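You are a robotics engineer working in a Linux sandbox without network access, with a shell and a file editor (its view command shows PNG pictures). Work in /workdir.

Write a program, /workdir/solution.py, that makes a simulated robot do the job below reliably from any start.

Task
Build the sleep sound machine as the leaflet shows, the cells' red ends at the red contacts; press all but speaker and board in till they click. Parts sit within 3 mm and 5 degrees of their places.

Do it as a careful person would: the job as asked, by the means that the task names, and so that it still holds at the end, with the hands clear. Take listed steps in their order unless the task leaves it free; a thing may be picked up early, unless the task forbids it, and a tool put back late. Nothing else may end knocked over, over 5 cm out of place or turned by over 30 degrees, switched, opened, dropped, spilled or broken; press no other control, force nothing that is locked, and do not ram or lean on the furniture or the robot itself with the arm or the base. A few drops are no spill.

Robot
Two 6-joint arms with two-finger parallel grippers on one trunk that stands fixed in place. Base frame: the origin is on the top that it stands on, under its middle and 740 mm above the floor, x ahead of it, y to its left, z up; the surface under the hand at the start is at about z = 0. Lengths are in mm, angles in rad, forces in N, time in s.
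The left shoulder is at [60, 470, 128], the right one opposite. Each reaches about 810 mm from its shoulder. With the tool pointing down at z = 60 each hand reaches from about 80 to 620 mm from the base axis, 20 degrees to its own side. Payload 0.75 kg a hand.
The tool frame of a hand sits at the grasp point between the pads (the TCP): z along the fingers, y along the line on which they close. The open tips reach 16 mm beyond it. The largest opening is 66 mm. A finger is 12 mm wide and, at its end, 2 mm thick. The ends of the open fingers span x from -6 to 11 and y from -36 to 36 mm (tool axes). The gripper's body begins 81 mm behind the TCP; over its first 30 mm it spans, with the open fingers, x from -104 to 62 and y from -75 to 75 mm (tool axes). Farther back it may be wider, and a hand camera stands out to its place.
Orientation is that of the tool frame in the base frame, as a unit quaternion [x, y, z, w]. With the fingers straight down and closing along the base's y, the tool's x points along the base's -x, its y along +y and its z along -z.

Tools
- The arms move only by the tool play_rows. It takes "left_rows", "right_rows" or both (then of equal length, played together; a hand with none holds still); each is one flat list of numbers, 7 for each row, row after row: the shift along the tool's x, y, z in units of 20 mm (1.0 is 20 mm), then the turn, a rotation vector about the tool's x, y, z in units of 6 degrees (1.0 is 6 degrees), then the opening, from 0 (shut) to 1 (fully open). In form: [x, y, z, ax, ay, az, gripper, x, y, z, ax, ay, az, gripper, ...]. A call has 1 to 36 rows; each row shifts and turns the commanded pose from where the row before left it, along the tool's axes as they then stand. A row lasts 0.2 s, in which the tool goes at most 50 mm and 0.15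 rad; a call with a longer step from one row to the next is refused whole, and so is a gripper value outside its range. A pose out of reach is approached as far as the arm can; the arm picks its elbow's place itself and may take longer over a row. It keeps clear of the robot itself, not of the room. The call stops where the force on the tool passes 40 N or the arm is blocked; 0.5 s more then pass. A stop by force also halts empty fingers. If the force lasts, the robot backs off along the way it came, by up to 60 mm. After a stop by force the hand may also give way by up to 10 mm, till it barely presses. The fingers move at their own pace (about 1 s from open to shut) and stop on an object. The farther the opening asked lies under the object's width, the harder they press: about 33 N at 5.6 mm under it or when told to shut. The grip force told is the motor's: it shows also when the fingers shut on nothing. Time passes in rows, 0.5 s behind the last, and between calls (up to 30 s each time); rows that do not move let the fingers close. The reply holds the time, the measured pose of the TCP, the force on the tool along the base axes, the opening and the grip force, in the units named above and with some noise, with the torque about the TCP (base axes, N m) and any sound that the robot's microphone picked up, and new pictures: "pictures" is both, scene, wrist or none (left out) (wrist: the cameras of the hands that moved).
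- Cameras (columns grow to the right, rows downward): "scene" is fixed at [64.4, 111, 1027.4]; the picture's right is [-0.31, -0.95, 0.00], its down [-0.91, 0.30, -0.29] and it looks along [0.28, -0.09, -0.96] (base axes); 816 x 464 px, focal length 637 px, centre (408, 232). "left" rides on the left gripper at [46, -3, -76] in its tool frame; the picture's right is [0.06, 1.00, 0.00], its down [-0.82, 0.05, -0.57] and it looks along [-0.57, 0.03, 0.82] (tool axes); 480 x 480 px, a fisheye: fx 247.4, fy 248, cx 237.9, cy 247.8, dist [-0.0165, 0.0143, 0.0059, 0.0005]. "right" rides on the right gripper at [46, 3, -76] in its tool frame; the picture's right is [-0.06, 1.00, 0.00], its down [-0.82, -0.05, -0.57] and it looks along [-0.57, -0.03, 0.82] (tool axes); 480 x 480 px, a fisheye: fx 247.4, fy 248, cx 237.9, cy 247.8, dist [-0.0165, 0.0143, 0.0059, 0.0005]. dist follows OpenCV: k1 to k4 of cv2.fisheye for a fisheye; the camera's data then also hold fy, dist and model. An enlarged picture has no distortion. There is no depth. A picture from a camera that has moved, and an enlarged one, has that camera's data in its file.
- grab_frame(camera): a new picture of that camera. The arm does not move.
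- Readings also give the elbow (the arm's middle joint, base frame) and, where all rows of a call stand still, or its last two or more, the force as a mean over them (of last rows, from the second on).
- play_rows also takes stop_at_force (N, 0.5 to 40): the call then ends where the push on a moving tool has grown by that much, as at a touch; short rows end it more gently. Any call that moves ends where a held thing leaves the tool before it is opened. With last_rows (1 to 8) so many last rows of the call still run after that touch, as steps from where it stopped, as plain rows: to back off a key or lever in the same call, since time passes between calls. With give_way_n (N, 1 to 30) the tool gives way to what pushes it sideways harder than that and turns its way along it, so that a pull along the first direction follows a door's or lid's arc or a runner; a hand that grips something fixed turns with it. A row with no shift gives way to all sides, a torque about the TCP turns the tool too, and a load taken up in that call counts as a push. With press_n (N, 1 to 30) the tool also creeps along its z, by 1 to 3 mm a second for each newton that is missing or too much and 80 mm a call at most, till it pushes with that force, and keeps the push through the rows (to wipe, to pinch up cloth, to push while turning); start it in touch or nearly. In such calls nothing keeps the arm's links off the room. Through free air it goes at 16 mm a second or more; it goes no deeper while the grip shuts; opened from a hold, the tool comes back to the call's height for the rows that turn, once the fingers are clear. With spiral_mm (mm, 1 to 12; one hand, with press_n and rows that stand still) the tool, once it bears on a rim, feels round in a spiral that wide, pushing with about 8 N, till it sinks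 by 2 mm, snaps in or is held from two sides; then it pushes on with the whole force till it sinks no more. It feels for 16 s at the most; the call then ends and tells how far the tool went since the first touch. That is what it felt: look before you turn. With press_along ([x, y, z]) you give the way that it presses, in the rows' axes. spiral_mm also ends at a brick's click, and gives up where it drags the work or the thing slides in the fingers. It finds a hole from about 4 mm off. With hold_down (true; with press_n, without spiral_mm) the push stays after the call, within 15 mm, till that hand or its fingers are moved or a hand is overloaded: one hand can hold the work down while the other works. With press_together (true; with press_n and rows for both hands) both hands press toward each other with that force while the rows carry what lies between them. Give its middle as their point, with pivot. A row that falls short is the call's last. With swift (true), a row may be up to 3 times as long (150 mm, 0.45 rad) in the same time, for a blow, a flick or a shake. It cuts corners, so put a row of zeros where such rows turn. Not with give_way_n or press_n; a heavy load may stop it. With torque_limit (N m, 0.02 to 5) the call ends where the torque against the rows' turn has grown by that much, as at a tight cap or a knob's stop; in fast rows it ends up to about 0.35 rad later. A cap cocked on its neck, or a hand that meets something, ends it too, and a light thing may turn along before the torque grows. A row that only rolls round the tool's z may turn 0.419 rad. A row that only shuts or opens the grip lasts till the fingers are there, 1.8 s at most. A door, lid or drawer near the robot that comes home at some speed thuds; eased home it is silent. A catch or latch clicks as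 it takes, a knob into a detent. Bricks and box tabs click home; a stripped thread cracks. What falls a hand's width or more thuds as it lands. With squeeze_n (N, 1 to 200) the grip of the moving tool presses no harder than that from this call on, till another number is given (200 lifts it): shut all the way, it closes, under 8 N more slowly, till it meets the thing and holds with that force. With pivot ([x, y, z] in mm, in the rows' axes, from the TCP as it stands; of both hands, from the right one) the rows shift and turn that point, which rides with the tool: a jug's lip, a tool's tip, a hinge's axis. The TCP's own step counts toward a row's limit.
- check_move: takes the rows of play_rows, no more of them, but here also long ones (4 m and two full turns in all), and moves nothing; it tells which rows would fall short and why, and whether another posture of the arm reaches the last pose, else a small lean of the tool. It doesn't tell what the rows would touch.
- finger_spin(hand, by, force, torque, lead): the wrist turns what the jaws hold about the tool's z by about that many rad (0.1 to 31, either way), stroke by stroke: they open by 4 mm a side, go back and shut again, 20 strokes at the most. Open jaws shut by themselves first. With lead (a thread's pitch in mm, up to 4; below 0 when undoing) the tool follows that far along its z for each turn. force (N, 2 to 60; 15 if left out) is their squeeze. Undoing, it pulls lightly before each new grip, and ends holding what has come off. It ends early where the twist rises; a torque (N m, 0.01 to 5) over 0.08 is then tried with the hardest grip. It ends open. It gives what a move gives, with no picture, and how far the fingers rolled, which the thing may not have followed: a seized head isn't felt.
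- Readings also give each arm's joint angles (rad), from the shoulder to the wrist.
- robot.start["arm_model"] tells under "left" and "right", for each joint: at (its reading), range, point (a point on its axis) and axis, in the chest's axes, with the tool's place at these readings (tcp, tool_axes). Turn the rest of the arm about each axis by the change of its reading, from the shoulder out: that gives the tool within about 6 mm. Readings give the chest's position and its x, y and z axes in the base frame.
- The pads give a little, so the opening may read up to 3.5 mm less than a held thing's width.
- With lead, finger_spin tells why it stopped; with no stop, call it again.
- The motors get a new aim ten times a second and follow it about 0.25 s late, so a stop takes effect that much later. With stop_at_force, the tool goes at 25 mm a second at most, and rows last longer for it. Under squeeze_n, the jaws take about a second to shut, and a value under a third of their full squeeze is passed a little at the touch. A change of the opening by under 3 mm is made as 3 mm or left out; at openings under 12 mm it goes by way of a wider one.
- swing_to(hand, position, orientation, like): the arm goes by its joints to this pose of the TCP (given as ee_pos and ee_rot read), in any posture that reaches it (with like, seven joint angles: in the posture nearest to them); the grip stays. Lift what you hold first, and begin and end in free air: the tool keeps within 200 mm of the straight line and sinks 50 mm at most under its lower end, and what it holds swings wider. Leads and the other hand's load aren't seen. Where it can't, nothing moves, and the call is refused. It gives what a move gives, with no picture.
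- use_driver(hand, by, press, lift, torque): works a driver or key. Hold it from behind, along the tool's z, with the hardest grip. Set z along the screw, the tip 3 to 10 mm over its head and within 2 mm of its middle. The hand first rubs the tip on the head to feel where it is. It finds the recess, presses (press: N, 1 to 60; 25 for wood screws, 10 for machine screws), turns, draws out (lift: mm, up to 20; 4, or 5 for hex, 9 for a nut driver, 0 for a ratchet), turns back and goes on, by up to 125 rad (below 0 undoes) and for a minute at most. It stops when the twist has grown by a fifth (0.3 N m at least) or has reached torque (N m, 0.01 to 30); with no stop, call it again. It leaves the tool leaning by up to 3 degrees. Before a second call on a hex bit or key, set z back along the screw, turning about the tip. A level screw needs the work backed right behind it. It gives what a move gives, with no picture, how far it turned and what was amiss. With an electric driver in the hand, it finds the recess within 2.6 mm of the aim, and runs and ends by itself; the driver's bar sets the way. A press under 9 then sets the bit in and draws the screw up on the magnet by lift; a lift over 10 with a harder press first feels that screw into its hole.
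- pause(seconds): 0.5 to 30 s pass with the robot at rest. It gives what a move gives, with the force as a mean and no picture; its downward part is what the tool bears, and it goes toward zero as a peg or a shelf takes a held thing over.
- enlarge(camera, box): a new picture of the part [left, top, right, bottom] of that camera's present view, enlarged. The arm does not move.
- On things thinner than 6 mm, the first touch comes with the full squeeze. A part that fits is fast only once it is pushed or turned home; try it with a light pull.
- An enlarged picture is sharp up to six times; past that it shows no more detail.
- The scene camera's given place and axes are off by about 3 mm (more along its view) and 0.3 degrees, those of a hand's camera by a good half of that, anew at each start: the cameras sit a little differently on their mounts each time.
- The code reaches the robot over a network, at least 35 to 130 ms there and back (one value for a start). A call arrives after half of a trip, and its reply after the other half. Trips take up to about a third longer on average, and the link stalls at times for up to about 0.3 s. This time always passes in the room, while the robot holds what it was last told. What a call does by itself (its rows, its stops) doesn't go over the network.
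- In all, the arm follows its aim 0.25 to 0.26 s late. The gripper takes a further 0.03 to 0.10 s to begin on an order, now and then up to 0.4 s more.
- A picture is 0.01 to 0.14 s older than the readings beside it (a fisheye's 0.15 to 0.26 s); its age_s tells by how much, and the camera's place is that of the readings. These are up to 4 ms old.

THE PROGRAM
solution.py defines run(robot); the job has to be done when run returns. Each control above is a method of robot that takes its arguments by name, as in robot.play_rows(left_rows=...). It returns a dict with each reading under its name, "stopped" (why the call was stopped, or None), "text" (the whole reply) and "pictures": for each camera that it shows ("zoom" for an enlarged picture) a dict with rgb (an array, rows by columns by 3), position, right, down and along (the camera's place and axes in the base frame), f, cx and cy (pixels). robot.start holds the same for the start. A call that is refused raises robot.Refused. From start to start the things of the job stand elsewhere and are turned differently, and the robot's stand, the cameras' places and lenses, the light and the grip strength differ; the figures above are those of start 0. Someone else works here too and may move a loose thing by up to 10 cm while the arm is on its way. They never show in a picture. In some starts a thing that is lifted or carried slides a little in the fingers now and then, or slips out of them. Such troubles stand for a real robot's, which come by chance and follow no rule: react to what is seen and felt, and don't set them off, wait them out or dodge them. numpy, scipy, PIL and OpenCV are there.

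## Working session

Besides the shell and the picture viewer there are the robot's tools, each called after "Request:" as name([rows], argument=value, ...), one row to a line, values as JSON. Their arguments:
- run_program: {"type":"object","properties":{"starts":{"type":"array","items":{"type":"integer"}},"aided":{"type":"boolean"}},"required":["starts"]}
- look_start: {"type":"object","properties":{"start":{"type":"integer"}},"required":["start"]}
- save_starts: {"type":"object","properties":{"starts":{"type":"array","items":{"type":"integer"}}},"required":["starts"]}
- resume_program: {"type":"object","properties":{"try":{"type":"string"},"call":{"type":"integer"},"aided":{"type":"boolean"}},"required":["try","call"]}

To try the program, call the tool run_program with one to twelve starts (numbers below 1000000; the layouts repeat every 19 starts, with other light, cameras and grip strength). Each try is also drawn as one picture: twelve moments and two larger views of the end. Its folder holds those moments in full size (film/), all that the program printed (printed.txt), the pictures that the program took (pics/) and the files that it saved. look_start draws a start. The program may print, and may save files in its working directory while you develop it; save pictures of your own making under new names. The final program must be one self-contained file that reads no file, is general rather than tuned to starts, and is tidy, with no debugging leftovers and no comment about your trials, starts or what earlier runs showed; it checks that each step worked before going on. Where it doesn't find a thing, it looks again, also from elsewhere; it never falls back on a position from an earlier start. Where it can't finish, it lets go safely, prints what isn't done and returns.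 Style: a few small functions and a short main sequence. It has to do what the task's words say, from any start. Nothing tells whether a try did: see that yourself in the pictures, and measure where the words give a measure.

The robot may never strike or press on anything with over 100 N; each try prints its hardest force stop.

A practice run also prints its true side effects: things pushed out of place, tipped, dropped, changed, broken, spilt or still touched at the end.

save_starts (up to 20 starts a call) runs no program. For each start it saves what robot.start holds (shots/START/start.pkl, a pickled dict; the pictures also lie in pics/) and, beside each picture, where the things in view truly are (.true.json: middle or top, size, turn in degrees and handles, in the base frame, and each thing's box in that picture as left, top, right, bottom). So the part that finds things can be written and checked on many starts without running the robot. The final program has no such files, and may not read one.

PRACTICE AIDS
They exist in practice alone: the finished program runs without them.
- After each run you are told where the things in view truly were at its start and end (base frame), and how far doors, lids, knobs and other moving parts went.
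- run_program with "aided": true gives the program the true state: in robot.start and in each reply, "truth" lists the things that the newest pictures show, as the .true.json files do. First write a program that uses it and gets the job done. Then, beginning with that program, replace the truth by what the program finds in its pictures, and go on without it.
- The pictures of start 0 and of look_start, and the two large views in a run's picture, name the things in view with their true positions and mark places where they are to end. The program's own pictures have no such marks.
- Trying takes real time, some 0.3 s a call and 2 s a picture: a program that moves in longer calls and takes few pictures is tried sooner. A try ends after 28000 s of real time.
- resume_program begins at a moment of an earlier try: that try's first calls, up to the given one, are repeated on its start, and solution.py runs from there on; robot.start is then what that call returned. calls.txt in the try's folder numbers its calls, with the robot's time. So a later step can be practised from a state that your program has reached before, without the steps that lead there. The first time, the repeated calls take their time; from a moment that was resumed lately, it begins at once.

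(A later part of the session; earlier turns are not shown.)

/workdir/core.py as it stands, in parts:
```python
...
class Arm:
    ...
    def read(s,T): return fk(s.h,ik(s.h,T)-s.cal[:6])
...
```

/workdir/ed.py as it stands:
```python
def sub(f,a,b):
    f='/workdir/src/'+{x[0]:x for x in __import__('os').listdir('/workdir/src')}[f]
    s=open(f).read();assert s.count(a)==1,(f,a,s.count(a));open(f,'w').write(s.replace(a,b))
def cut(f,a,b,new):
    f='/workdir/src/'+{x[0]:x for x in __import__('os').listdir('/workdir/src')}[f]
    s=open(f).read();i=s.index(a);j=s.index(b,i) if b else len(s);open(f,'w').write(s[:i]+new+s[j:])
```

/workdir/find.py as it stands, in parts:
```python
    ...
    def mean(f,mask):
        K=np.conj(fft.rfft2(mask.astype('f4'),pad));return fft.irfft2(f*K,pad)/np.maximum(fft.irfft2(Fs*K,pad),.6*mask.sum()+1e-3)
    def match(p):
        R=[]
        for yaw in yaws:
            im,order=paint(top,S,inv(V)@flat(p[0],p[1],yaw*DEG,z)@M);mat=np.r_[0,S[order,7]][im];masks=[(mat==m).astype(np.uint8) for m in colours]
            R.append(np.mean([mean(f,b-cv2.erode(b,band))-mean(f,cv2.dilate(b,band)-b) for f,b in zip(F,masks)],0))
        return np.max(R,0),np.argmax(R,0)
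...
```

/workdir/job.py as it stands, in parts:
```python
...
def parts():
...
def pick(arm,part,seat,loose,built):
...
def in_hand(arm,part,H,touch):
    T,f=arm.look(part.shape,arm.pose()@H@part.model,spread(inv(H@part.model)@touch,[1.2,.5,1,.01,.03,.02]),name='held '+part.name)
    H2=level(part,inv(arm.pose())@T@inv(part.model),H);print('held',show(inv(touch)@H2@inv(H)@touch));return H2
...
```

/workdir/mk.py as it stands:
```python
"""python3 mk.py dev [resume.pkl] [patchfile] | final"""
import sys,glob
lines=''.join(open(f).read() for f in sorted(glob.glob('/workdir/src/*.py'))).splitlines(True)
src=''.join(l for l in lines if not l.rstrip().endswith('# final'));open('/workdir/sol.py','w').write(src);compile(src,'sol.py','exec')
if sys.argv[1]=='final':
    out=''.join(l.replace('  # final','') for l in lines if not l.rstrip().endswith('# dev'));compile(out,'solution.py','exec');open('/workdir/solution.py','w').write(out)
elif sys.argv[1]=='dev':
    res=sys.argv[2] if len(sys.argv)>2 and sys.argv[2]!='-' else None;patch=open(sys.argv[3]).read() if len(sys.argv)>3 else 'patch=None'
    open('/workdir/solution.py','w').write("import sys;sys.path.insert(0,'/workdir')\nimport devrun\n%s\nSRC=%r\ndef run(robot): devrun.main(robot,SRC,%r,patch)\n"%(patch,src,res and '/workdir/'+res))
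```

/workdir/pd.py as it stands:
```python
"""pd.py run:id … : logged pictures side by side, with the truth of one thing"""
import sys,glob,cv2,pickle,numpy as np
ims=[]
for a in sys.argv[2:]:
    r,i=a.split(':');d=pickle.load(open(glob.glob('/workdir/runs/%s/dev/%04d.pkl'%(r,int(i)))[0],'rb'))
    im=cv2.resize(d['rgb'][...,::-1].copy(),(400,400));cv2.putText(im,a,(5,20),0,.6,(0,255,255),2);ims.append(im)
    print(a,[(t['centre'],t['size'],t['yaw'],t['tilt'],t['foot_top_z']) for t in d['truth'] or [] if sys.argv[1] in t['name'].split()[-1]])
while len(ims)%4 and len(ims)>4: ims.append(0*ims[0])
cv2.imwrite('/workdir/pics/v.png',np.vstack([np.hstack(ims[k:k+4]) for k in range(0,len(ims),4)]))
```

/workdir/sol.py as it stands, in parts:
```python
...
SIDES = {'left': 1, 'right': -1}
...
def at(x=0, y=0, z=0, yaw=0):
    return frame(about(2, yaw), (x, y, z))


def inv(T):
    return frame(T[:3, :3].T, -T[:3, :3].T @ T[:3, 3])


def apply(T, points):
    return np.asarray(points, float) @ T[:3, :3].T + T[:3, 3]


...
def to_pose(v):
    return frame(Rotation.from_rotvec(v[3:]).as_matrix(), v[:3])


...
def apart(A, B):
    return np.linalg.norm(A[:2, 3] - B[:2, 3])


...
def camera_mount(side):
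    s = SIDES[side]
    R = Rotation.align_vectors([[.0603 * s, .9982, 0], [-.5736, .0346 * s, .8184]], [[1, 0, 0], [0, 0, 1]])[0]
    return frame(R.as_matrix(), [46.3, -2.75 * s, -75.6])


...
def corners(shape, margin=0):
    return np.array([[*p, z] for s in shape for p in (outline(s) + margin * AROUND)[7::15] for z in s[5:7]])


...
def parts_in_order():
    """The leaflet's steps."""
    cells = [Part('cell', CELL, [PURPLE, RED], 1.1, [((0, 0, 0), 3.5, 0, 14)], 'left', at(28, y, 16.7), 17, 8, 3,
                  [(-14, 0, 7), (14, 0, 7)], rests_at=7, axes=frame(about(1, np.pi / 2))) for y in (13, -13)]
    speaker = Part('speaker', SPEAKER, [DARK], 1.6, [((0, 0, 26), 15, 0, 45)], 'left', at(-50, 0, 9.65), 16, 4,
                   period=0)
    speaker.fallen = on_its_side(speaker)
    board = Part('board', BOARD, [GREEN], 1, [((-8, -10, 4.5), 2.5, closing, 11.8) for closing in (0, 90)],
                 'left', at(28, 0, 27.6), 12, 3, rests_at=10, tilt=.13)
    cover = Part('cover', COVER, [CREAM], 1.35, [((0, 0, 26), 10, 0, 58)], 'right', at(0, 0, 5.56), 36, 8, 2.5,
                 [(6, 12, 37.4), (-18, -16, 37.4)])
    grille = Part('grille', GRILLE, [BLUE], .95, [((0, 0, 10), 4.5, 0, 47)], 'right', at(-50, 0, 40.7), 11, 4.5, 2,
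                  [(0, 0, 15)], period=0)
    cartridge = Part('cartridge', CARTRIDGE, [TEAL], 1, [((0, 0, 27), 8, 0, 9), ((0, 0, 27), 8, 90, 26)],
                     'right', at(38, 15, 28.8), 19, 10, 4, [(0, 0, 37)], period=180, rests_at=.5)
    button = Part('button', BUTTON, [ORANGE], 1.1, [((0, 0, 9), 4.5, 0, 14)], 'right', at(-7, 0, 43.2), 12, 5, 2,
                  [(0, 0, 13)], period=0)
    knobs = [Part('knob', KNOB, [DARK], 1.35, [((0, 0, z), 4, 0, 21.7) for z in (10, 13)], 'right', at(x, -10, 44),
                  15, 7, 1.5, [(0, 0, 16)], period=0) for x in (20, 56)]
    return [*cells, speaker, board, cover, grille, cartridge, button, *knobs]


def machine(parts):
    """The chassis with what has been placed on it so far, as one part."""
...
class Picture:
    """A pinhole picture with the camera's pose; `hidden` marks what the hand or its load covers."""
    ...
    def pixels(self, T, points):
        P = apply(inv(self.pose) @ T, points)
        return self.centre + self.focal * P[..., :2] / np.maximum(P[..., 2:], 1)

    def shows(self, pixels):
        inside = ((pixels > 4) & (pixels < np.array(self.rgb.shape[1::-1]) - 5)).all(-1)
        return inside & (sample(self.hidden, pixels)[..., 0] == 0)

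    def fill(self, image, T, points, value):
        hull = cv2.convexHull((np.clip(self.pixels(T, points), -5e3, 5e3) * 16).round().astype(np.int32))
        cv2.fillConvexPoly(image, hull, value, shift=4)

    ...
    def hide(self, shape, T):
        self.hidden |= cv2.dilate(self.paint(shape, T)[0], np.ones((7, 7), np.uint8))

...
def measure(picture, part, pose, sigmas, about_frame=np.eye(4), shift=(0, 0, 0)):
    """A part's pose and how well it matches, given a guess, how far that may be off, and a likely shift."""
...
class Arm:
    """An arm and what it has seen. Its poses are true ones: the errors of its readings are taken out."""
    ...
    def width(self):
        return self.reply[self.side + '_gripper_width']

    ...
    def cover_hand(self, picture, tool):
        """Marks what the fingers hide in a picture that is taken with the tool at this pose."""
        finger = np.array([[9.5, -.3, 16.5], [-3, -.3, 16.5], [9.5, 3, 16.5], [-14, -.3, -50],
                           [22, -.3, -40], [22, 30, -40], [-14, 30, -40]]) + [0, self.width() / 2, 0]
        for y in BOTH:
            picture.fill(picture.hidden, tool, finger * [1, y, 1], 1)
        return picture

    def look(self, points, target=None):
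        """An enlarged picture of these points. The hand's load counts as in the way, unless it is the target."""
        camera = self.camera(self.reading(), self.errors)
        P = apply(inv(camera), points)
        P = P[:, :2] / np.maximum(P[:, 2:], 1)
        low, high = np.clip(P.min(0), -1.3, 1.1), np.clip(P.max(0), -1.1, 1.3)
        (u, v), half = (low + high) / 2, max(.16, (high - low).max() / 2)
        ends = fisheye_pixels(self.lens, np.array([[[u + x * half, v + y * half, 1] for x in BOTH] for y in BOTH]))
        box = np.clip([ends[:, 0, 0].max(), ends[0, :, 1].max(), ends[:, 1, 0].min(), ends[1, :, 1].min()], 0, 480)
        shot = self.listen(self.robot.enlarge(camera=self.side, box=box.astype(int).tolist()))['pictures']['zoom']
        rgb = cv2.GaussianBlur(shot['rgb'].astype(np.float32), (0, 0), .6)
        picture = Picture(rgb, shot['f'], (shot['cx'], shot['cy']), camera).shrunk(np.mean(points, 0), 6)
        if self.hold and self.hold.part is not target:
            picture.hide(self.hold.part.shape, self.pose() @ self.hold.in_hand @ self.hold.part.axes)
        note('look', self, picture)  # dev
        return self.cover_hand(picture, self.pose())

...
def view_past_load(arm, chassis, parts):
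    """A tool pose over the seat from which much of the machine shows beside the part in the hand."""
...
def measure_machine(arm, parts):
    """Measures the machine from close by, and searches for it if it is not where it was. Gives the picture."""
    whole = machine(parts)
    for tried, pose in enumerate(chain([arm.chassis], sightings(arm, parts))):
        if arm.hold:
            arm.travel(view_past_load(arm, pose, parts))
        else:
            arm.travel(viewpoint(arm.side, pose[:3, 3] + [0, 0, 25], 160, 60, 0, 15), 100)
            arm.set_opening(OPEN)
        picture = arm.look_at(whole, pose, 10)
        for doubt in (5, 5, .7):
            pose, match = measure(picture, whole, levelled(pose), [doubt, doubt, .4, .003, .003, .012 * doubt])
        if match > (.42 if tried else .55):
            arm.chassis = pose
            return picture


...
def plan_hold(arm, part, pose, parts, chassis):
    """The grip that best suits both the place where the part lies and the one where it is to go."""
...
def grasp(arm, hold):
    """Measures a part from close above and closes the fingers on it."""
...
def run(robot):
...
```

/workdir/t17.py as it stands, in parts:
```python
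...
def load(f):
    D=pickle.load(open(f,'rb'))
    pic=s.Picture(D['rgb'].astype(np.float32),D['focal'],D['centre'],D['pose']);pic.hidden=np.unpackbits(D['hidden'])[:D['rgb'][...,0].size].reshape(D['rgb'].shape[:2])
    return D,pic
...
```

View /workdir/pics/v.png

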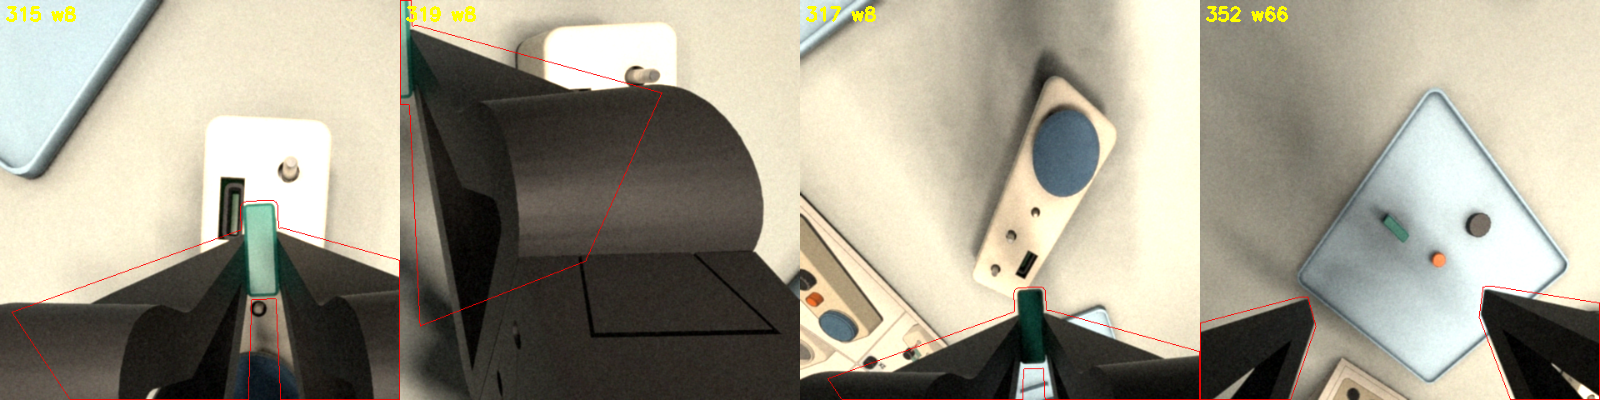

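```bash
cd /workdir; cat > t20.py <<'E'
import pickle,glob,numpy as np,subprocess
subprocess.run(['python3','mk.py','sol']);import sol as s
np.set_printoptions(precision=1,suppress=True)
d=pickle.load(open('runs/065_start4003/dev/0319.pkl','rb'));k=d['rgb'].shape[1]/400
C=s.camera_mount('right')@s.to_pose(d['errors'][6:12])
for px in [(85,100),(180,92),(270,85),(330,120),(363,200),(355,250),(400,295),(120,260),(110,395),(18,300),(25,370)]:
    r=C[:3,:3]@np.r_[(np.array(px)*k-d['centre'])/d['focal'],1]
    print(px,[ (C[:3,3]+r*(x-C[0,3])/r[0]-[0,d['width']/2,0]) for x in (22,15)])
E
python3 t20.py; ls runs/065_start4010/pics | wc -l
```

```text
(85, 100) [array([ 22. ,   9. , -39.7]), array([ 15. ,  11.7, -29.5])]
(180, 92) [array([ 22. ,  20.8, -38.9]), array([ 15. ,  26.9, -28.5])]
(270, 85) [array([ 22. ,  32. , -38.3]), array([ 15. ,  41.3, -27.8])]
(330, 120) [array([ 22. ,  33.6, -45.6]), array([ 15. ,  43.4, -37.2])]
(363, 200) [array([ 22. ,  28.3, -56.1]), array([ 15. ,  36.5, -50.6])]
(355, 250) [array([ 22. ,  24.1, -60.4]), array([ 15. ,  31.2, -56.2])]
(400, 295) [array([ 22. ,  24.3, -63.6]), array([ 15. ,  31.4, -60.4])]
(120, 260) [array([ 22. ,   7.3, -60.6]), array([ 15. ,   9.4, -56.5])]
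(110, 395) [array([ 22. ,   4.5, -68.5]), array([ 15. ,   5.8, -66.7])]
(18, 300) [array([ 22. ,  -0.4, -63.3]), array([ 15. ,  -0.4, -59.9])]
(25, 370) [array([ 22. ,  -0.2, -67.3]), array([ 15. ,  -0.1, -65.1])]
228
```

```bash
cd /workdir; cat > patch8.py <<'E'
from ed import *
sub('d', """        finger = np.array([[9.5, -.3, 16.5], [-3, -.3, 16.5], [9.5, 3, 16.5], [-14, -.3, -50],
                           [22, -.3, -40], [22, 30, -40], [-14, 30, -40]]) + [0, self.width() / 2, 0]
""", """        finger = np.array([[9.5, -.3, 16.5], [-3, -.3, 16.5], [9.5, 3, 16.5], [-14, -.3, -50], [22, -.3, -76],
                           [22, 30, -40], [22, 36, -47], [22, 28, -76]]) + [0, self.width() / 2, 0]
""")
sub('b', "at(38, 15, 28.8), 19, 10, 4,", "at(38, 15, 28.8), 19, 10, 5,")
E
python3 patch8.py; python3 mk.py sol; cat > t21.py <<'E'
import pickle,glob,numpy as np,cv2,sol as s,types,sys
ims=[];pick={}
for f in sorted(glob.glob('runs/065_*/dev/*.pkl'))[::1]:
    d=pickle.load(open(f,'rb'))
    if not d['fits'] or d['fits'][0][0]!='chassis': continue
    C=s.camera_mount(d['side'])@s.to_pose(d['errors'][6:12]);h,w=d['rgb'].shape[:2]
    P=s.Picture(d['rgb'].astype('f4'),d['focal'],d['centre']-.5,C)
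    s.Arm.cover_hand(types.SimpleNamespace(width=lambda:d['width']),P,np.eye(4))
    old=np.unpackbits(d['hidden'])[:h*w].reshape(h,w);gain=((P.hidden>0)&(old==0)).mean();key=(d['side'],round(d['width']/8))
    if gain>pick.get(key,(0,))[0]: pick[key]=(gain,d,P.hidden,f)
for key,(gain,d,m,f) in sorted(pick.items(),key=lambda kv:-kv[1][0])[:8]:
    im=np.clip(d['rgb'][...,::-1]*1.8,0,255).astype('uint8').copy()
    cv2.drawContours(im,cv2.findContours((m>0).astype('uint8'),cv2.RETR_LIST,cv2.CHAIN_APPROX_NONE)[0],-1,(0,0,255),2)
    im=cv2.resize(im,(320,320));cv2.putText(im,'%s w%.0f +%.2f m%.2f'%(key[0][0],d['width'],gain,d['fits'][-1][4]),(5,20),0,.6,(255,0,0),2);ims.append(im)
while len(ims)%4: ims.append(0*ims[0])
cv2.imwrite('pics/v.png',np.vstack([np.hstack(ims[k:k+4]) for k in range(0,len(ims),4)]))
E
rm pics/v.png; python3 t21.py
```

```text
(no output)
```

View /workdir/pics/v.png

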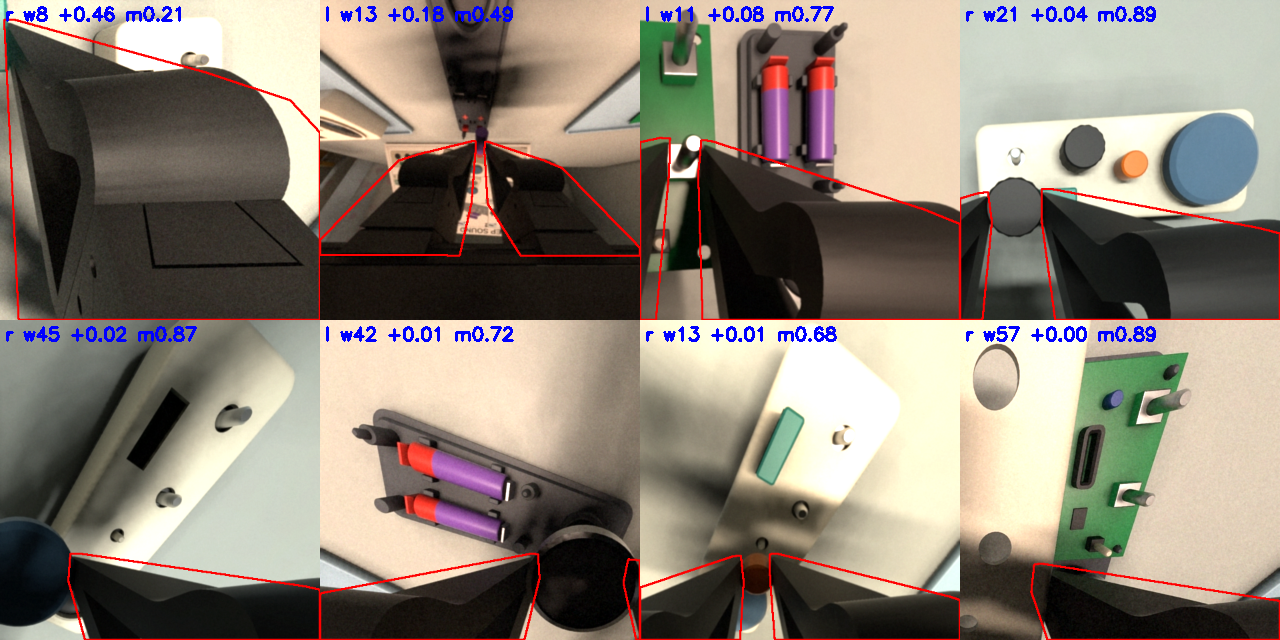

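```bash
cd /workdir; cat > t22.py <<'E'
import numpy as np,types,glob,pickle,sol as s,collections,re,os
from multiprocessing import Pool
def old(self,picture,tool):
    finger=np.array([[9.5,-.3,16.5],[-3,-.3,16.5],[9.5,3,16.5],[-14,-.3,-50],[22,-.3,-40],[22,30,-40],[-14,30,-40]])+[0,self.width()/2,0]
    for y in s.BOTH: picture.fill(picture.hidden,tool,finger*[1,y,1],1)
    return picture
def shown(arm,view,ch,parts):
    P=s.Arm.cover_hand(arm,s.Picture(np.zeros((200,200,3)),85,(100,100),s.camera_mount(arm.side)),np.eye(4));h=arm.hold
    P.hide(h.part.shape,h.in_hand@h.part.axes);return P.shows(P.pixels(s.inv(view),s.apply(ch,s.corners(s.machine(parts).shape)))).mean()
def one(seed):
    r=np.random.default_rng(seed);ch=s.at(r.uniform(220,380),r.uniform(-50,80),yaw=r.uniform(-3.14,3.14));parts=s.parts_in_order();out=[]
    for p in parts:
        arm=types.SimpleNamespace(side=p.side,loose=[],snags=[]);sg=s.SIDES[p.side]
        pose=s.at(r.uniform(210,330),sg*r.uniform(200,330),4+p.rests_at,yaw=-np.pi/2+r.uniform(-.2,.2))
        arm.hold=s.plan_hold(arm,p,pose,parts,ch);arm.width=lambda:arm.hold.width-1;v=[]
        if arm.hold.strain<60:
            for f in (old,s.Arm.cover_hand):
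                arm.cover_hand=lambda P,T:f(arm,P,T);v.append(shown(arm,s.view_past_load(arm,ch,parts),ch,parts))
            out.append((p.name,*v))
        p.placed=True
    return out
with Pool(min(8,os.cpu_count())) as P: R=sum(P.map(one,range(80)),[])
for n in dict.fromkeys(x[0] for x in R):
    v=np.array([x[1:] for x in R if x[0]==n]);print('%-10s n%d'%(n,len(v)),'old',np.percentile(v[:,0],[0,3,10,50]).round(2),'new',np.percentile(v[:,1],[0,3,10,50]).round(2),'changed %.2f'%(v[:,0]!=v[:,1]).mean())
E
time OMP_NUM_THREADS=1 python3 t22.py
```

```text
cell       n160 old [0.55 0.61 0.65 0.68] new [0.55 0.61 0.65 0.68] changed 0.00
speaker    n80 old [0.34 0.41 0.6  0.75] new [0.34 0.41 0.6  0.75] changed 0.00
board      n80 old [0.41 0.63 0.71 0.77] new [0.41 0.63 0.71 0.77] changed 0.00
cover      n80 old [0.18 0.29 0.38 0.55] new [0.18 0.29 0.38 0.55] changed 0.00
grille     n80 old [0.41 0.45 0.56 0.68] new [0.41 0.45 0.56 0.68] changed 0.00
cartridge  n80 old [0.15 0.51 0.59 0.67] new [0.49 0.55 0.59 0.67] changed 0.01
button     n80 old [0.45 0.46 0.58 0.71] new [0.45 0.46 0.58 0.71] changed 0.00
knob       n160 old [0.44 0.59 0.65 0.74] new [0.55 0.6  0.65 0.74] changed 0.01
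real	0m22.521s
user	0m42.276s
sys	0m1.684s
```

```bash
cd /workdir; python3 - <<'E'
import pickle,glob,numpy as np
for f in sorted(glob.glob('runs/065_*/dev/*.pkl')):
    d=pickle.load(open(f,'rb'))
    if d['fits'] and d['fits'][0][0]=='chassis' and len(d['fits'])==3 and d['fits'][-1][4]<.6 and '4003' not in f:
        t=[t for t in d['truth'] or [] if 'chassis' in t['name']];print(f,d['side'],'w',d['width'],'f %.0f'%d['focal'],'m %.2f'%d['fits'][-1][4],d['fits'][-1][3][:3,3].round(1),t and t[0]['centre'])
E
grep -c "" runs/065_start4007/log.txt; awk '/^===== 0/{p=1} /^===== 2/{p=0} p' runs/065_start4007/log.txt | grep -E "plan|chassis|push [04]|heard" | cut -c1-100 | head -30
```

```text
runs/065_start4002/dev/0053.pkl left w 12.9 f 112 m 0.49 [ 3.582e+02 -2.030e+01 -1.000e-01] [359.0, -14.0, 17.0]
runs/065_start4002/dev/0057.pkl left w 12.9 f 112 m 0.44 [358.  -20.   -1.2] [359.0, -14.0, 17.0]
runs/065_start4002/dev/0158.pkl left w 42.9 f 353 m 0.50 [ 3.575e+02 -2.000e+01  3.000e-01] [358.0, -13.0, 17.0]
runs/065_start4002/dev/0162.pkl left w 42.9 f 355 m 0.52 [ 3.575e+02 -2.010e+01 -1.000e-01] [358.0, -13.0, 17.0]
runs/065_start4007/dev/0142.pkl left w 66.0 f 368 m 0.54 [273.9  12.4   0.3] [276.0, 14.0, 17.0]
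runs/065_start4011/dev/0103.pkl left w 12.9 f 379 m 0.58 [270.8 -18.5  -0. ] [258.0, -25.0, 17.0]
612
  plan cell 12.1 axis [-0.41  0.   -0.91] w 14
  plan cell 12.3 axis [-0.41  0.   -0.91] w 14
  fit 53 chassis 0.89 [-0.11 -0.27 -0.16  0.25  0.11 -0.08]
  fit 53 chassis 0.89 [-0.   -0.   -0.16  0.25  0.11 -0.  ]
  fit 53 chassis 0.89 [-0.   -0.   -0.16  0.25  0.11 -0.  ]
  push 0 [-0.14  0.52  5.66  0.05  0.43  0.29] F [-0.8  0.2  7.9] 12.5
  push 4 [-0.41  0.18  4.48  0.03  0.55  0.19] F [ 0.8 -3.4  7.6] 12.5
   [63] heard: snap
  fit 70 chassis 0.59 [-0.23  0.16  0.29 -0.11 -0.01  0.08]
  fit 70 chassis 0.59 [-0.   -0.    0.29 -0.11 -0.01 -0.  ]
  fit 70 chassis 0.59 [-0.    0.    0.29 -0.11 -0.02 -0.  ]
TRUTH [('chassis', [276.0, 13.0, 17.0], -160.0, 0, [0.0, 34.0]), ('um cell', [254.0, -9.0, 17.0], -1
  fit 91 chassis 0.60 [ 0.1   0.19  0.02 -0.09  0.04 -0.01]
  fit 91 chassis 0.60 [-0.    0.    0.02 -0.09  0.04  0.  ]
  fit 91 chassis 0.60 [ 0.    0.    0.02 -0.09  0.04 -0.  ]
TRUTH [('chassis', [276.0, 13.0, 17.0], -160.0, 0, [0.0, 34.0]), ('um cell', [254.0, -9.0, 17.0], -1
  plan cell 7.2 axis [-0.28  0.   -0.96] w 14
  plan cell 7.4 axis [-0.28  0.   -0.96] w 14
  fit 105 chassis 0.91 [-0.49 -0.18  0.06  0.03  0.14  0.02]
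  fit 105 chassis 0.91 [ 0.   -0.    0.07  0.03  0.14  0.  ]
  fit 105 chassis 0.91 [-0.    0.    0.06  0.03  0.14 -0.  ]
  push 0 [-0.39  0.25  4.93 -0.03  0.03  0.21] F [-1.9  2.1  6.7] 12.9
  push 4 [-0.41  0.28  4.53  0.1   0.13  0.2 ] F [-0.2 -4.   8.2] 12.9
   [114] heard: snap
  fit 121 chassis 0.55 [ 0.07 -0.29  0.17 -0.05 -0.08 -0.28]
  fit 121 chassis 0.55 [-0.   -0.    0.17 -0.04 -0.08 -0.  ]
  fit 121 chassis 0.55 [ 0.   -0.    0.17 -0.05 -0.07  0.  ]
TRUTH [('chassis', [276.0, 14.0, 17.0], -160.0, 0, [0.0, 34.0]), ('um cell', [254.0, -8.0, 17.0], -1
  fit 142 chassis 0.54 [ 0.06 -0.88  0.26 -0.13  0.05 -0.28]
  fit 142 chassis 0.54 [ 0.   -0.    0.26 -0.13  0.05  0.  ]
```

```bash
cd /workdir; python3 - <<'E'
import glob,re,collections,numpy as np
out=collections.defaultdict(list);allm=[]
for f in sorted(glob.glob('/workdir/runs/*/log.txt')):
    r=f.split('/')[3]
    if int(r[:3])<37 or r=='065_start4003': continue
    st=-1;F=collections.OrderedDict();held=False
    for l in open(f):
        if l.startswith('====='): st=int(l.split()[1])
        m=re.match(r'  fit (\d+) chassis ([\d.-]+)',l)
        if m and st>=0: F[int(m[1])]=(st,float(m[2]))
    allm+=[m for _,m in F.values()]
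    for n,(st,m) in F.items():
        if .25<m<.5: out[int(r.split('start')[1])%19].append('%s:%d/%d=%.2f'%(r.replace('_start',':'),st,n,m))
print(len(allm),np.percentile(allm,[1,3,10,50]))
for k in sorted(out): print(k,' '.join(out[k])[:420])
E
```

```text
1247 [0.51 0.56 0.62 0.78]
0 046:133:1/121=0.44 046:133:1/125=0.42 046:133:1/129=0.43
2 046:135:3/187=0.29
12 065:4002:0/53=0.49 065:4002:0/57=0.44
```

```bash
cd /workdir; rm pics/v.png; python3 pd.py chassis 046_start133:121 046_start133:129 065_start4002:53 065_start4002:158 2>&1 | cut -c1-140; python3 - <<'E'
import pickle,numpy as np,sol as s
np.set_printoptions(precision=2,suppress=True)
for f in ('046_start133/dev/0121','065_start4002/dev/0053','065_start4002/dev/0158'):
    d=pickle.load(open('runs/%s.pkl'%f,'rb'));T=d['fits'][-1][3];P=s.apply(s.inv(d['pose'])@T,s.corners(s.CHASSIS,10))
    print(d['rgb'].shape,d['focal'],d['centre'],'cam in chassis',(s.inv(T)@d['pose'])[:3,3],'axis',(s.inv(T)@d['pose'])[:3,2],'depth',P[:,2].min(),'u',np.percentile(P[:,0]/P[:,2],[0,100]),'v',np.percentile(P[:,1]/P[:,2],[0,10,50,100]))
E
grep -n "def fit" -A42 src/c_vision.py; grep -n "def measure" -A14 src/c_vision.py
```

```text
046_start133:121 []
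046_start133:129 []
065_start4002:53 [([359.0, -14.0, 17.0], [160.0, 58.0, 34.0], -8.0, 0, [0.0, 34.0])]
065_start4002:158 [([358.0, -13.0, 17.0], [160.0, 58.0, 34.0], -8.0, 0, [0.0, 34.0])]
(480, 480, 3) 401.8 [425.3 400.8] cam in chassis [ 74.05 -50.79 150.22] axis [-0.59 -0.03 -0.81] depth 91.06853653960982 u [-0.81 -0.09] v [-0.98 -0.71 -0.37  0.21]
(480, 480, 3) 111.9 [239.8 239.8] cam in chassis [-52.69   9.68 120.47] axis [ 0.93  0.05 -0.36] depth 5.847423154428014 u [-4.92  2.54] v [-20.86  -1.55  -0.64  -0.24]
(480, 480, 3) 352.9 [183.2 462. ] cam in chassis [ 36.5   21.61 160.25] axis [-0.56  0.12 -0.82] depth 75.75258474433366 u [-0.22  0.54] v [-1.53 -1.16 -0.68  0.06]
158:def fit(picture, shape, start, doubt):
159-    """Lays a shape's edges on the picture's, near `start`. Gives the pose, the match and its precision."""
160-    T, step = start, max(.5, np.ptp(corners(shape), axis=0).max() / 90)
161-    guesses = np.random.default_rng(0).multivariate_normal(np.zeros(6), doubt, 160) * (np.arange(160) > 0)[:, None]
162-    for widths in (None, (1.5, .8), (.8, .6)):
163-        points, pixels, normals, contrast = visible_edges(picture, shape, T, step)
164-        if len(points) < 25:
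165-            return start, 0, np.zeros((6, 6))
166-        J = np.transpose([((picture.pixels(T @ to_pose(e), points) - pixels) * normals).sum(1) / 1e-4
167-                          for e in np.eye(6) * 1e-4])
168-        reach = 4 if widths else int(np.clip(2.5 * np.percentile((guesses @ J.T).std(0), 80), 5, 30))
169-        change, match, precision = best_change(
170-            J, *steps_across(picture, pixels, normals, contrast, reach), np.linalg.inv(doubt),
171-            to_vector(inv(start) @ T), guesses, widths or (reach / 5 + 1, reach / 12 + 1, 1.2, .8))
172-        T, guesses = T @ to_pose(change), np.zeros((1, 6))
173-    return T, match, precision
174-
175-
176-def measure(picture, part, pose, sigmas, about_frame=np.eye(4), shift=(0, 0, 0)):
177-    """A part's pose and how well it matches, given a guess, how far that may be off, and a likely shift."""
178-    start = pose @ part.axes
179-    shift = np.r_[shift @ start[:3, :3], 0, 0, 0]
180-    T, match, _ = fit(picture, part.shape, start, spread(sigmas, inv(part.axes) @ about_frame) + np.outer(shift, shift))
181-    note('fit', picture, part.name, part.shape, start, T, match)  # dev
182-    return T @ inv(part.axes), match
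183-
184-
185-# ---------------------------------------------------------------- finding by colour
186-
187-def chroma(rgb):
188-    return np.log((rgb[..., ::2] + 4) / (rgb[..., 1:2] + 4))
189-
190-
191-def chroma_around(picture, part, pose):
192-    low, high = [f(apply(part.axes, corners(part.shape)), 0) for f in (np.min, np.max)]
193-    ring = outline(np.array(block(0, 0, *(high - low)[:2] / 2 + 6, 0, 0, PLAIN, 6)))
194-    pixels = picture.pixels(pose, np.c_[ring, np.full(len(ring), -part.rests_at)])
195-    shown = picture.shows(pixels)
196-    return np.median(chroma(sample(picture.rgb, pixels))[shown if shown.any() else ~shown], 0)
197-
198-
199-def likeness(rgb, grey, colour, size):
200-    """How much each pixel looks like a colour; dark is what is darker than its surroundings."""
176:def measure(picture, part, pose, sigmas, about_frame=np.eye(4), shift=(0, 0, 0)):
177-    """A part's pose and how well it matches, given a guess, how far that may be off, and a likely shift."""
178-    start = pose @ part.axes
179-    shift = np.r_[shift @ start[:3, :3], 0, 0, 0]
180-    T, match, _ = fit(picture, part.shape, start, spread(sigmas, inv(part.axes) @ about_frame) + np.outer(shift, shift))
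181-    note('fit', picture, part.name, part.shape, start, T, match)  # dev
182-    return T @ inv(part.axes), match
183-
184-
185-# ---------------------------------------------------------------- finding by colour
186-
187-def chroma(rgb):
188-    return np.log((rgb[..., ::2] + 4) / (rgb[..., 1:2] + 4))
189-
190-
```

View /workdir/pics/v.png

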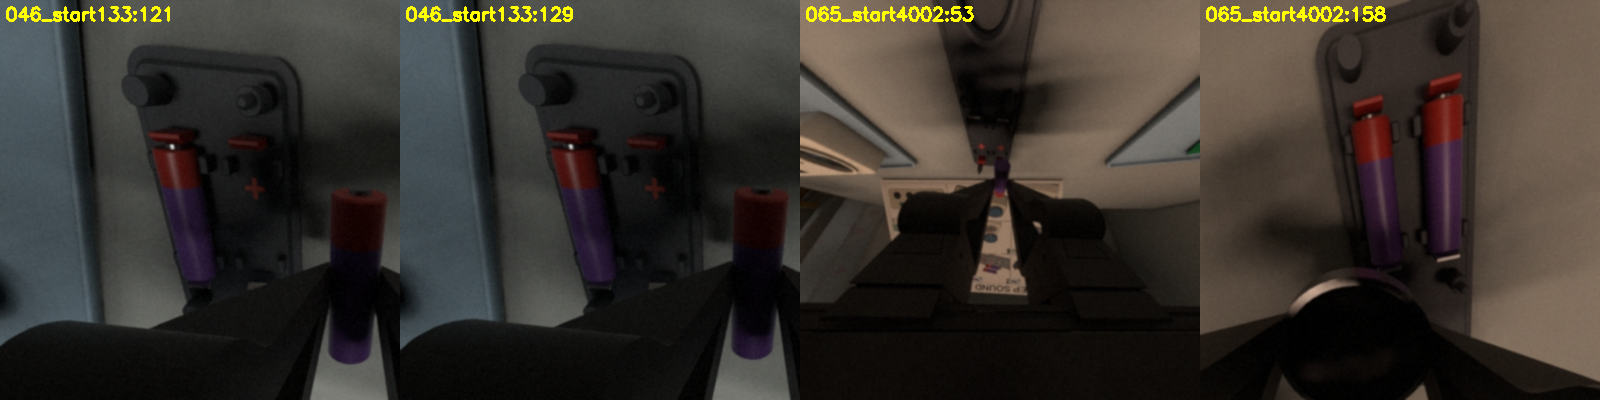

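```bash
cd /workdir; cat > patch9.py <<'E'
from ed import *
sub('d', """        P = P[:, :2] / np.maximum(P[:, 2:], 1)
        low, high = np.clip(P.min(0), -1.3, 1.1), np.clip(P.max(0), -1.1, 1.3)
""", """        P = P[:, :2] / np.maximum(P[:, 2], np.abs(P[:, :2]).max(1) / 1.3)[:, None]
        low, high = np.minimum(P.min(0), 1.1), np.maximum(P.max(0), -1.1)
""")
sub('e', """        if match > (.42 if tried else .55):
""", """        least_match = .3 if apart(pose @ at(80), arm.chassis @ at(80)) < 4 else .42  # less if found again unmoved
        if match > (least_match if tried else .55):
""")
E
python3 patch9.py; python3 mk.py sol; cat > t23.py <<'E'
import pickle,glob,re,numpy as np,sol as s,collections,os
from multiprocessing import Pool
s.note=lambda *a:None
def one(f):
    L=open(f).read().split('\n');parts=s.parts_in_order();out=[];st=-1
    for i,l in enumerate(L):
        if l.startswith('====='): st=int(l.split()[1])
        if l.startswith('SEATED') and st>=0:
            n=int(re.match(r'  fit (\d+)',L[i-1])[1]);p=os.path.dirname(f)+'/dev/%04d.pkl'%n
            if not os.path.exists(p): continue
            d=pickle.load(open(p,'rb'));h,w=d['rgb'].shape[:2];P=s.Picture(d['rgb'].astype('f4'),d['focal'],d['centre']-.5,d['pose']);P.hidden=np.unpackbits(d['hidden'])[:h*w].reshape(h,w)
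            ch=[x for x in d['fits'] if x[0]=='chassis'][-1][3];out.append((parts[st].name,1,float(l.split()[-1])))
            if st<9:
                q=parts[st+1];out.append((q.name,0,s.measure(P,q,ch@q.seat,[1.5,1.5,2,.03,.03,.03 if q.period else 1e-3])[1]))
    return out
F=[f for f in sorted(glob.glob('runs/*/log.txt')) if int(f[5:8]) in(37,41,42,46,65) and '065_start4003' not in f]
with Pool(8) as P: R=sum(P.map(one,F),[])
for n in dict.fromkeys(x[0] for x in R):
    print('%-10s'%n,'absent',np.sort([x[2] for x in R if x[:2]==(n,0)])[-5:].round(2),'present',np.sort([x[2] for x in R if x[:2]==(n,1)])[:5].round(2))
H=collections.defaultdict(list);G=collections.defaultdict(list)
for f in F:
    L=open(f).read().split('\n')
    for i,l in enumerate(L):
        m=re.match(r'  fit \d+ (\w+) ([\d.-]+)',l)
        if m: name=m[1]
        if m and L[i+1].startswith('   settle') and name!='chassis': G[name].append(float(m[2]))
        if l.startswith('  held'): H[name].append(float(l.split()[-1]))
for n in H: print('%-10s'%n,'grasp(.16)',np.sort(G[n])[:5],'held(.23)',np.sort(H[n])[:6])
E
OMP_NUM_THREADS=1 python3 t23.py
```

```text
cell       absent [0.17 0.17 0.17 0.19 0.2 ] present [0.25 0.27 0.29 0.3  0.32]
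speaker    absent [0.28 0.29 0.3  0.3  0.33] present [0.96 1.03 1.05 1.08 1.12]
board      absent [0.15 0.16 0.16 0.16 0.17] present [0.52 0.54 0.55 0.56 0.58]
cover      absent [0.52 0.52 0.52 0.53 0.56] present [0.8  0.85 0.85 0.86 0.87]
grille     absent [1.04 1.07 1.07 1.07 1.09] present [0.61 0.65 0.72 0.74 0.75]
cartridge  absent [0.45 0.45 0.46 0.47 0.48] present [0.35 0.39 0.42 0.46 0.51]
button     absent [0.16 0.16 0.16 0.17 0.17] present [0.56 0.56 0.57 0.58 0.59]
knob       absent [0.3  0.31 0.31 0.36 0.41] present [0.33 0.34 0.38 0.39 0.47]
cell       grasp(.16) [0.38 0.42 0.45 0.45 0.46] held(.23) [0.36 0.41 0.42 0.42 0.43 0.44]
speaker    grasp(.16) [0.97 0.98 0.99 0.99 1.  ] held(.23) [0.88 0.89 0.89 0.91 0.92 0.94]
board      grasp(.16) [0.49 0.51 0.54 0.54 0.54] held(.23) [0.33 0.36 0.37 0.37 0.38 0.39]
cover      grasp(.16) [0.68 0.71 0.71 0.71 0.72] held(.23) [0.59 0.59 0.61 0.61 0.64 0.64]
grille     grasp(.16) [0.43 0.44 0.45 0.46 0.46] held(.23) [0.36 0.36 0.37 0.38 0.39 0.42]
cartridge  grasp(.16) [0.4  0.47 0.49 0.52 0.53] held(.23) [0.32 0.34 0.36 0.41 0.45 0.46]
button     grasp(.16) [0.76 0.76 0.81 0.82 0.84] held(.23) [0.8  0.82 0.84 0.84 0.85 0.85]
knob       grasp(.16) [0.35 0.38 0.39 0.39 0.39] held(.23) [0.36 0.39 0.4  0.4  0.4  0.42]
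```

```bash
cd /workdir && ls && wc -l src/*.py solution.py && grep -n "def inspect" -A32 src/*.py
```

```text
__pycache__
ba.py
banked_v1.py
base.py
cand_v2.py
cand_v3.py
cand_v4.py
cand_v5.py
cl.py
core.py
cover_scores.pkl
dev.py
devrun.py
ed.py
exp1.py
exp10.py
exp11.py
exp12.py
exp2.py
exp3.py
exp4.py
exp5.py
exp6.py
exp7.py
exp8.py
exp9.py
fallen_scores.pkl
find.py
harness.py
hm.py
job.py
kin.py
lay.py
lg.sh
mk.py
models.py
mont.py
p.py
patch7.py
patch8.py
patch9.py
pd.py
pics
pp.py
probe.py
refine.py
runs
s10.py
s11.py
s2.py
shots
show.py
sl.py
sol.py
solution.py
src
src_v1
src_v2
src_v3
src_v4
src_v5
src_v6
src_v7
st.py
start0
t1.py
t10.py
t11.py
t12.py
t13.py
t14.py
t15.py
t16.py
t17.py
t18.py
t19.py
t2.py
t20.py
t21.py
t22.py
t23.py
t3.py
t4.py
t5.py
t6.py
t7.py
t8.py
t9.py
tb.py
tc.py
tf.py
th.py
th2.py
tl.py
tl2.py
tp.py
ts.py
tv.py
tw.py
v.py
vis.py
vv.py
wrap.py
   168 src/a_geometry.py
   132 src/b_parts.py
   262 src/c_vision.py
   178 src/d_arm.py
   492 src/e_job.py
  1187 solution.py
  2419 total
src/e_job.py:374:def inspect(arm, part, parts):
src/e_job.py-375-    """Looks at a part that has been let go in its seat. Gives its pose, or None if it does not show there."""
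src/e_job.py-376-    picture = measure_machine(arm, parts)
src/e_job.py-377-    seat = arm.chassis @ part.seat
src/e_job.py-378-    pose, match = measure(picture, part, seat, [1.5, 1.5, 2, .03, .03, .03 if part.period else 1e-3])
src/e_job.py-379-    note('seated', part.name, to_vector(inv(seat) @ pose), match)  # dev
src/e_job.py-380-    return pose if match > .45 else None
src/e_job.py-381-
src/e_job.py-382-
src/e_job.py-383-def press_home(arm, part, parts):
src/e_job.py-384-    """Presses a part with the fingertips, and the earlier ones too if one of them may have come loose."""
src/e_job.py-385-    earlier = [p for p in parts if p.home and p.side == arm.side and 'pop' in arm.heard]
src/e_job.py-386-    for one in [part, *earlier]:
src/e_job.py-387-        for point in one.presses:
src/e_job.py-388-            if one.shape is CELL or not arm.clicked():
src/e_job.py-389-                press_with_fingertips(arm, one, point, parts)
src/e_job.py-390-
src/e_job.py-391-
src/e_job.py-392-def finish(arm, part, parts):
src/e_job.py-393-    """Checks a placed part, after pressing it home where that is needed."""
src/e_job.py-394-    pose = inspect(arm, part, parts)
src/e_job.py-395-    if part.shape is CELL or (part.catch and not arm.clicked() and pose is not None):
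src/e_job.py-396-        press_home(arm, part, parts)
src/e_job.py-397-        pose = inspect(arm, part, parts)
src/e_job.py-398-    off = np.full(6, np.inf) if pose is None else to_vector(inv(arm.chassis @ part.seat) @ pose)
src/e_job.py-399-    in_place = np.linalg.norm(off[:3]) < 2.5 and np.linalg.norm(off[3:]) < 4 * DEG
src/e_job.py-400-    caught = arm.clicked() or (in_place and arm.heard[-1:] == ['snap'])
src/e_job.py-401-    part.placed = part.home = caught if part.catch else in_place
src/e_job.py-402-    if not part.home:
src/e_job.py-403-        arm.loose += [] if pose is None else [(part, pose)]
src/e_job.py-404-        raise Trouble('it is not home')
src/e_job.py-405-
src/e_job.py-406-
```

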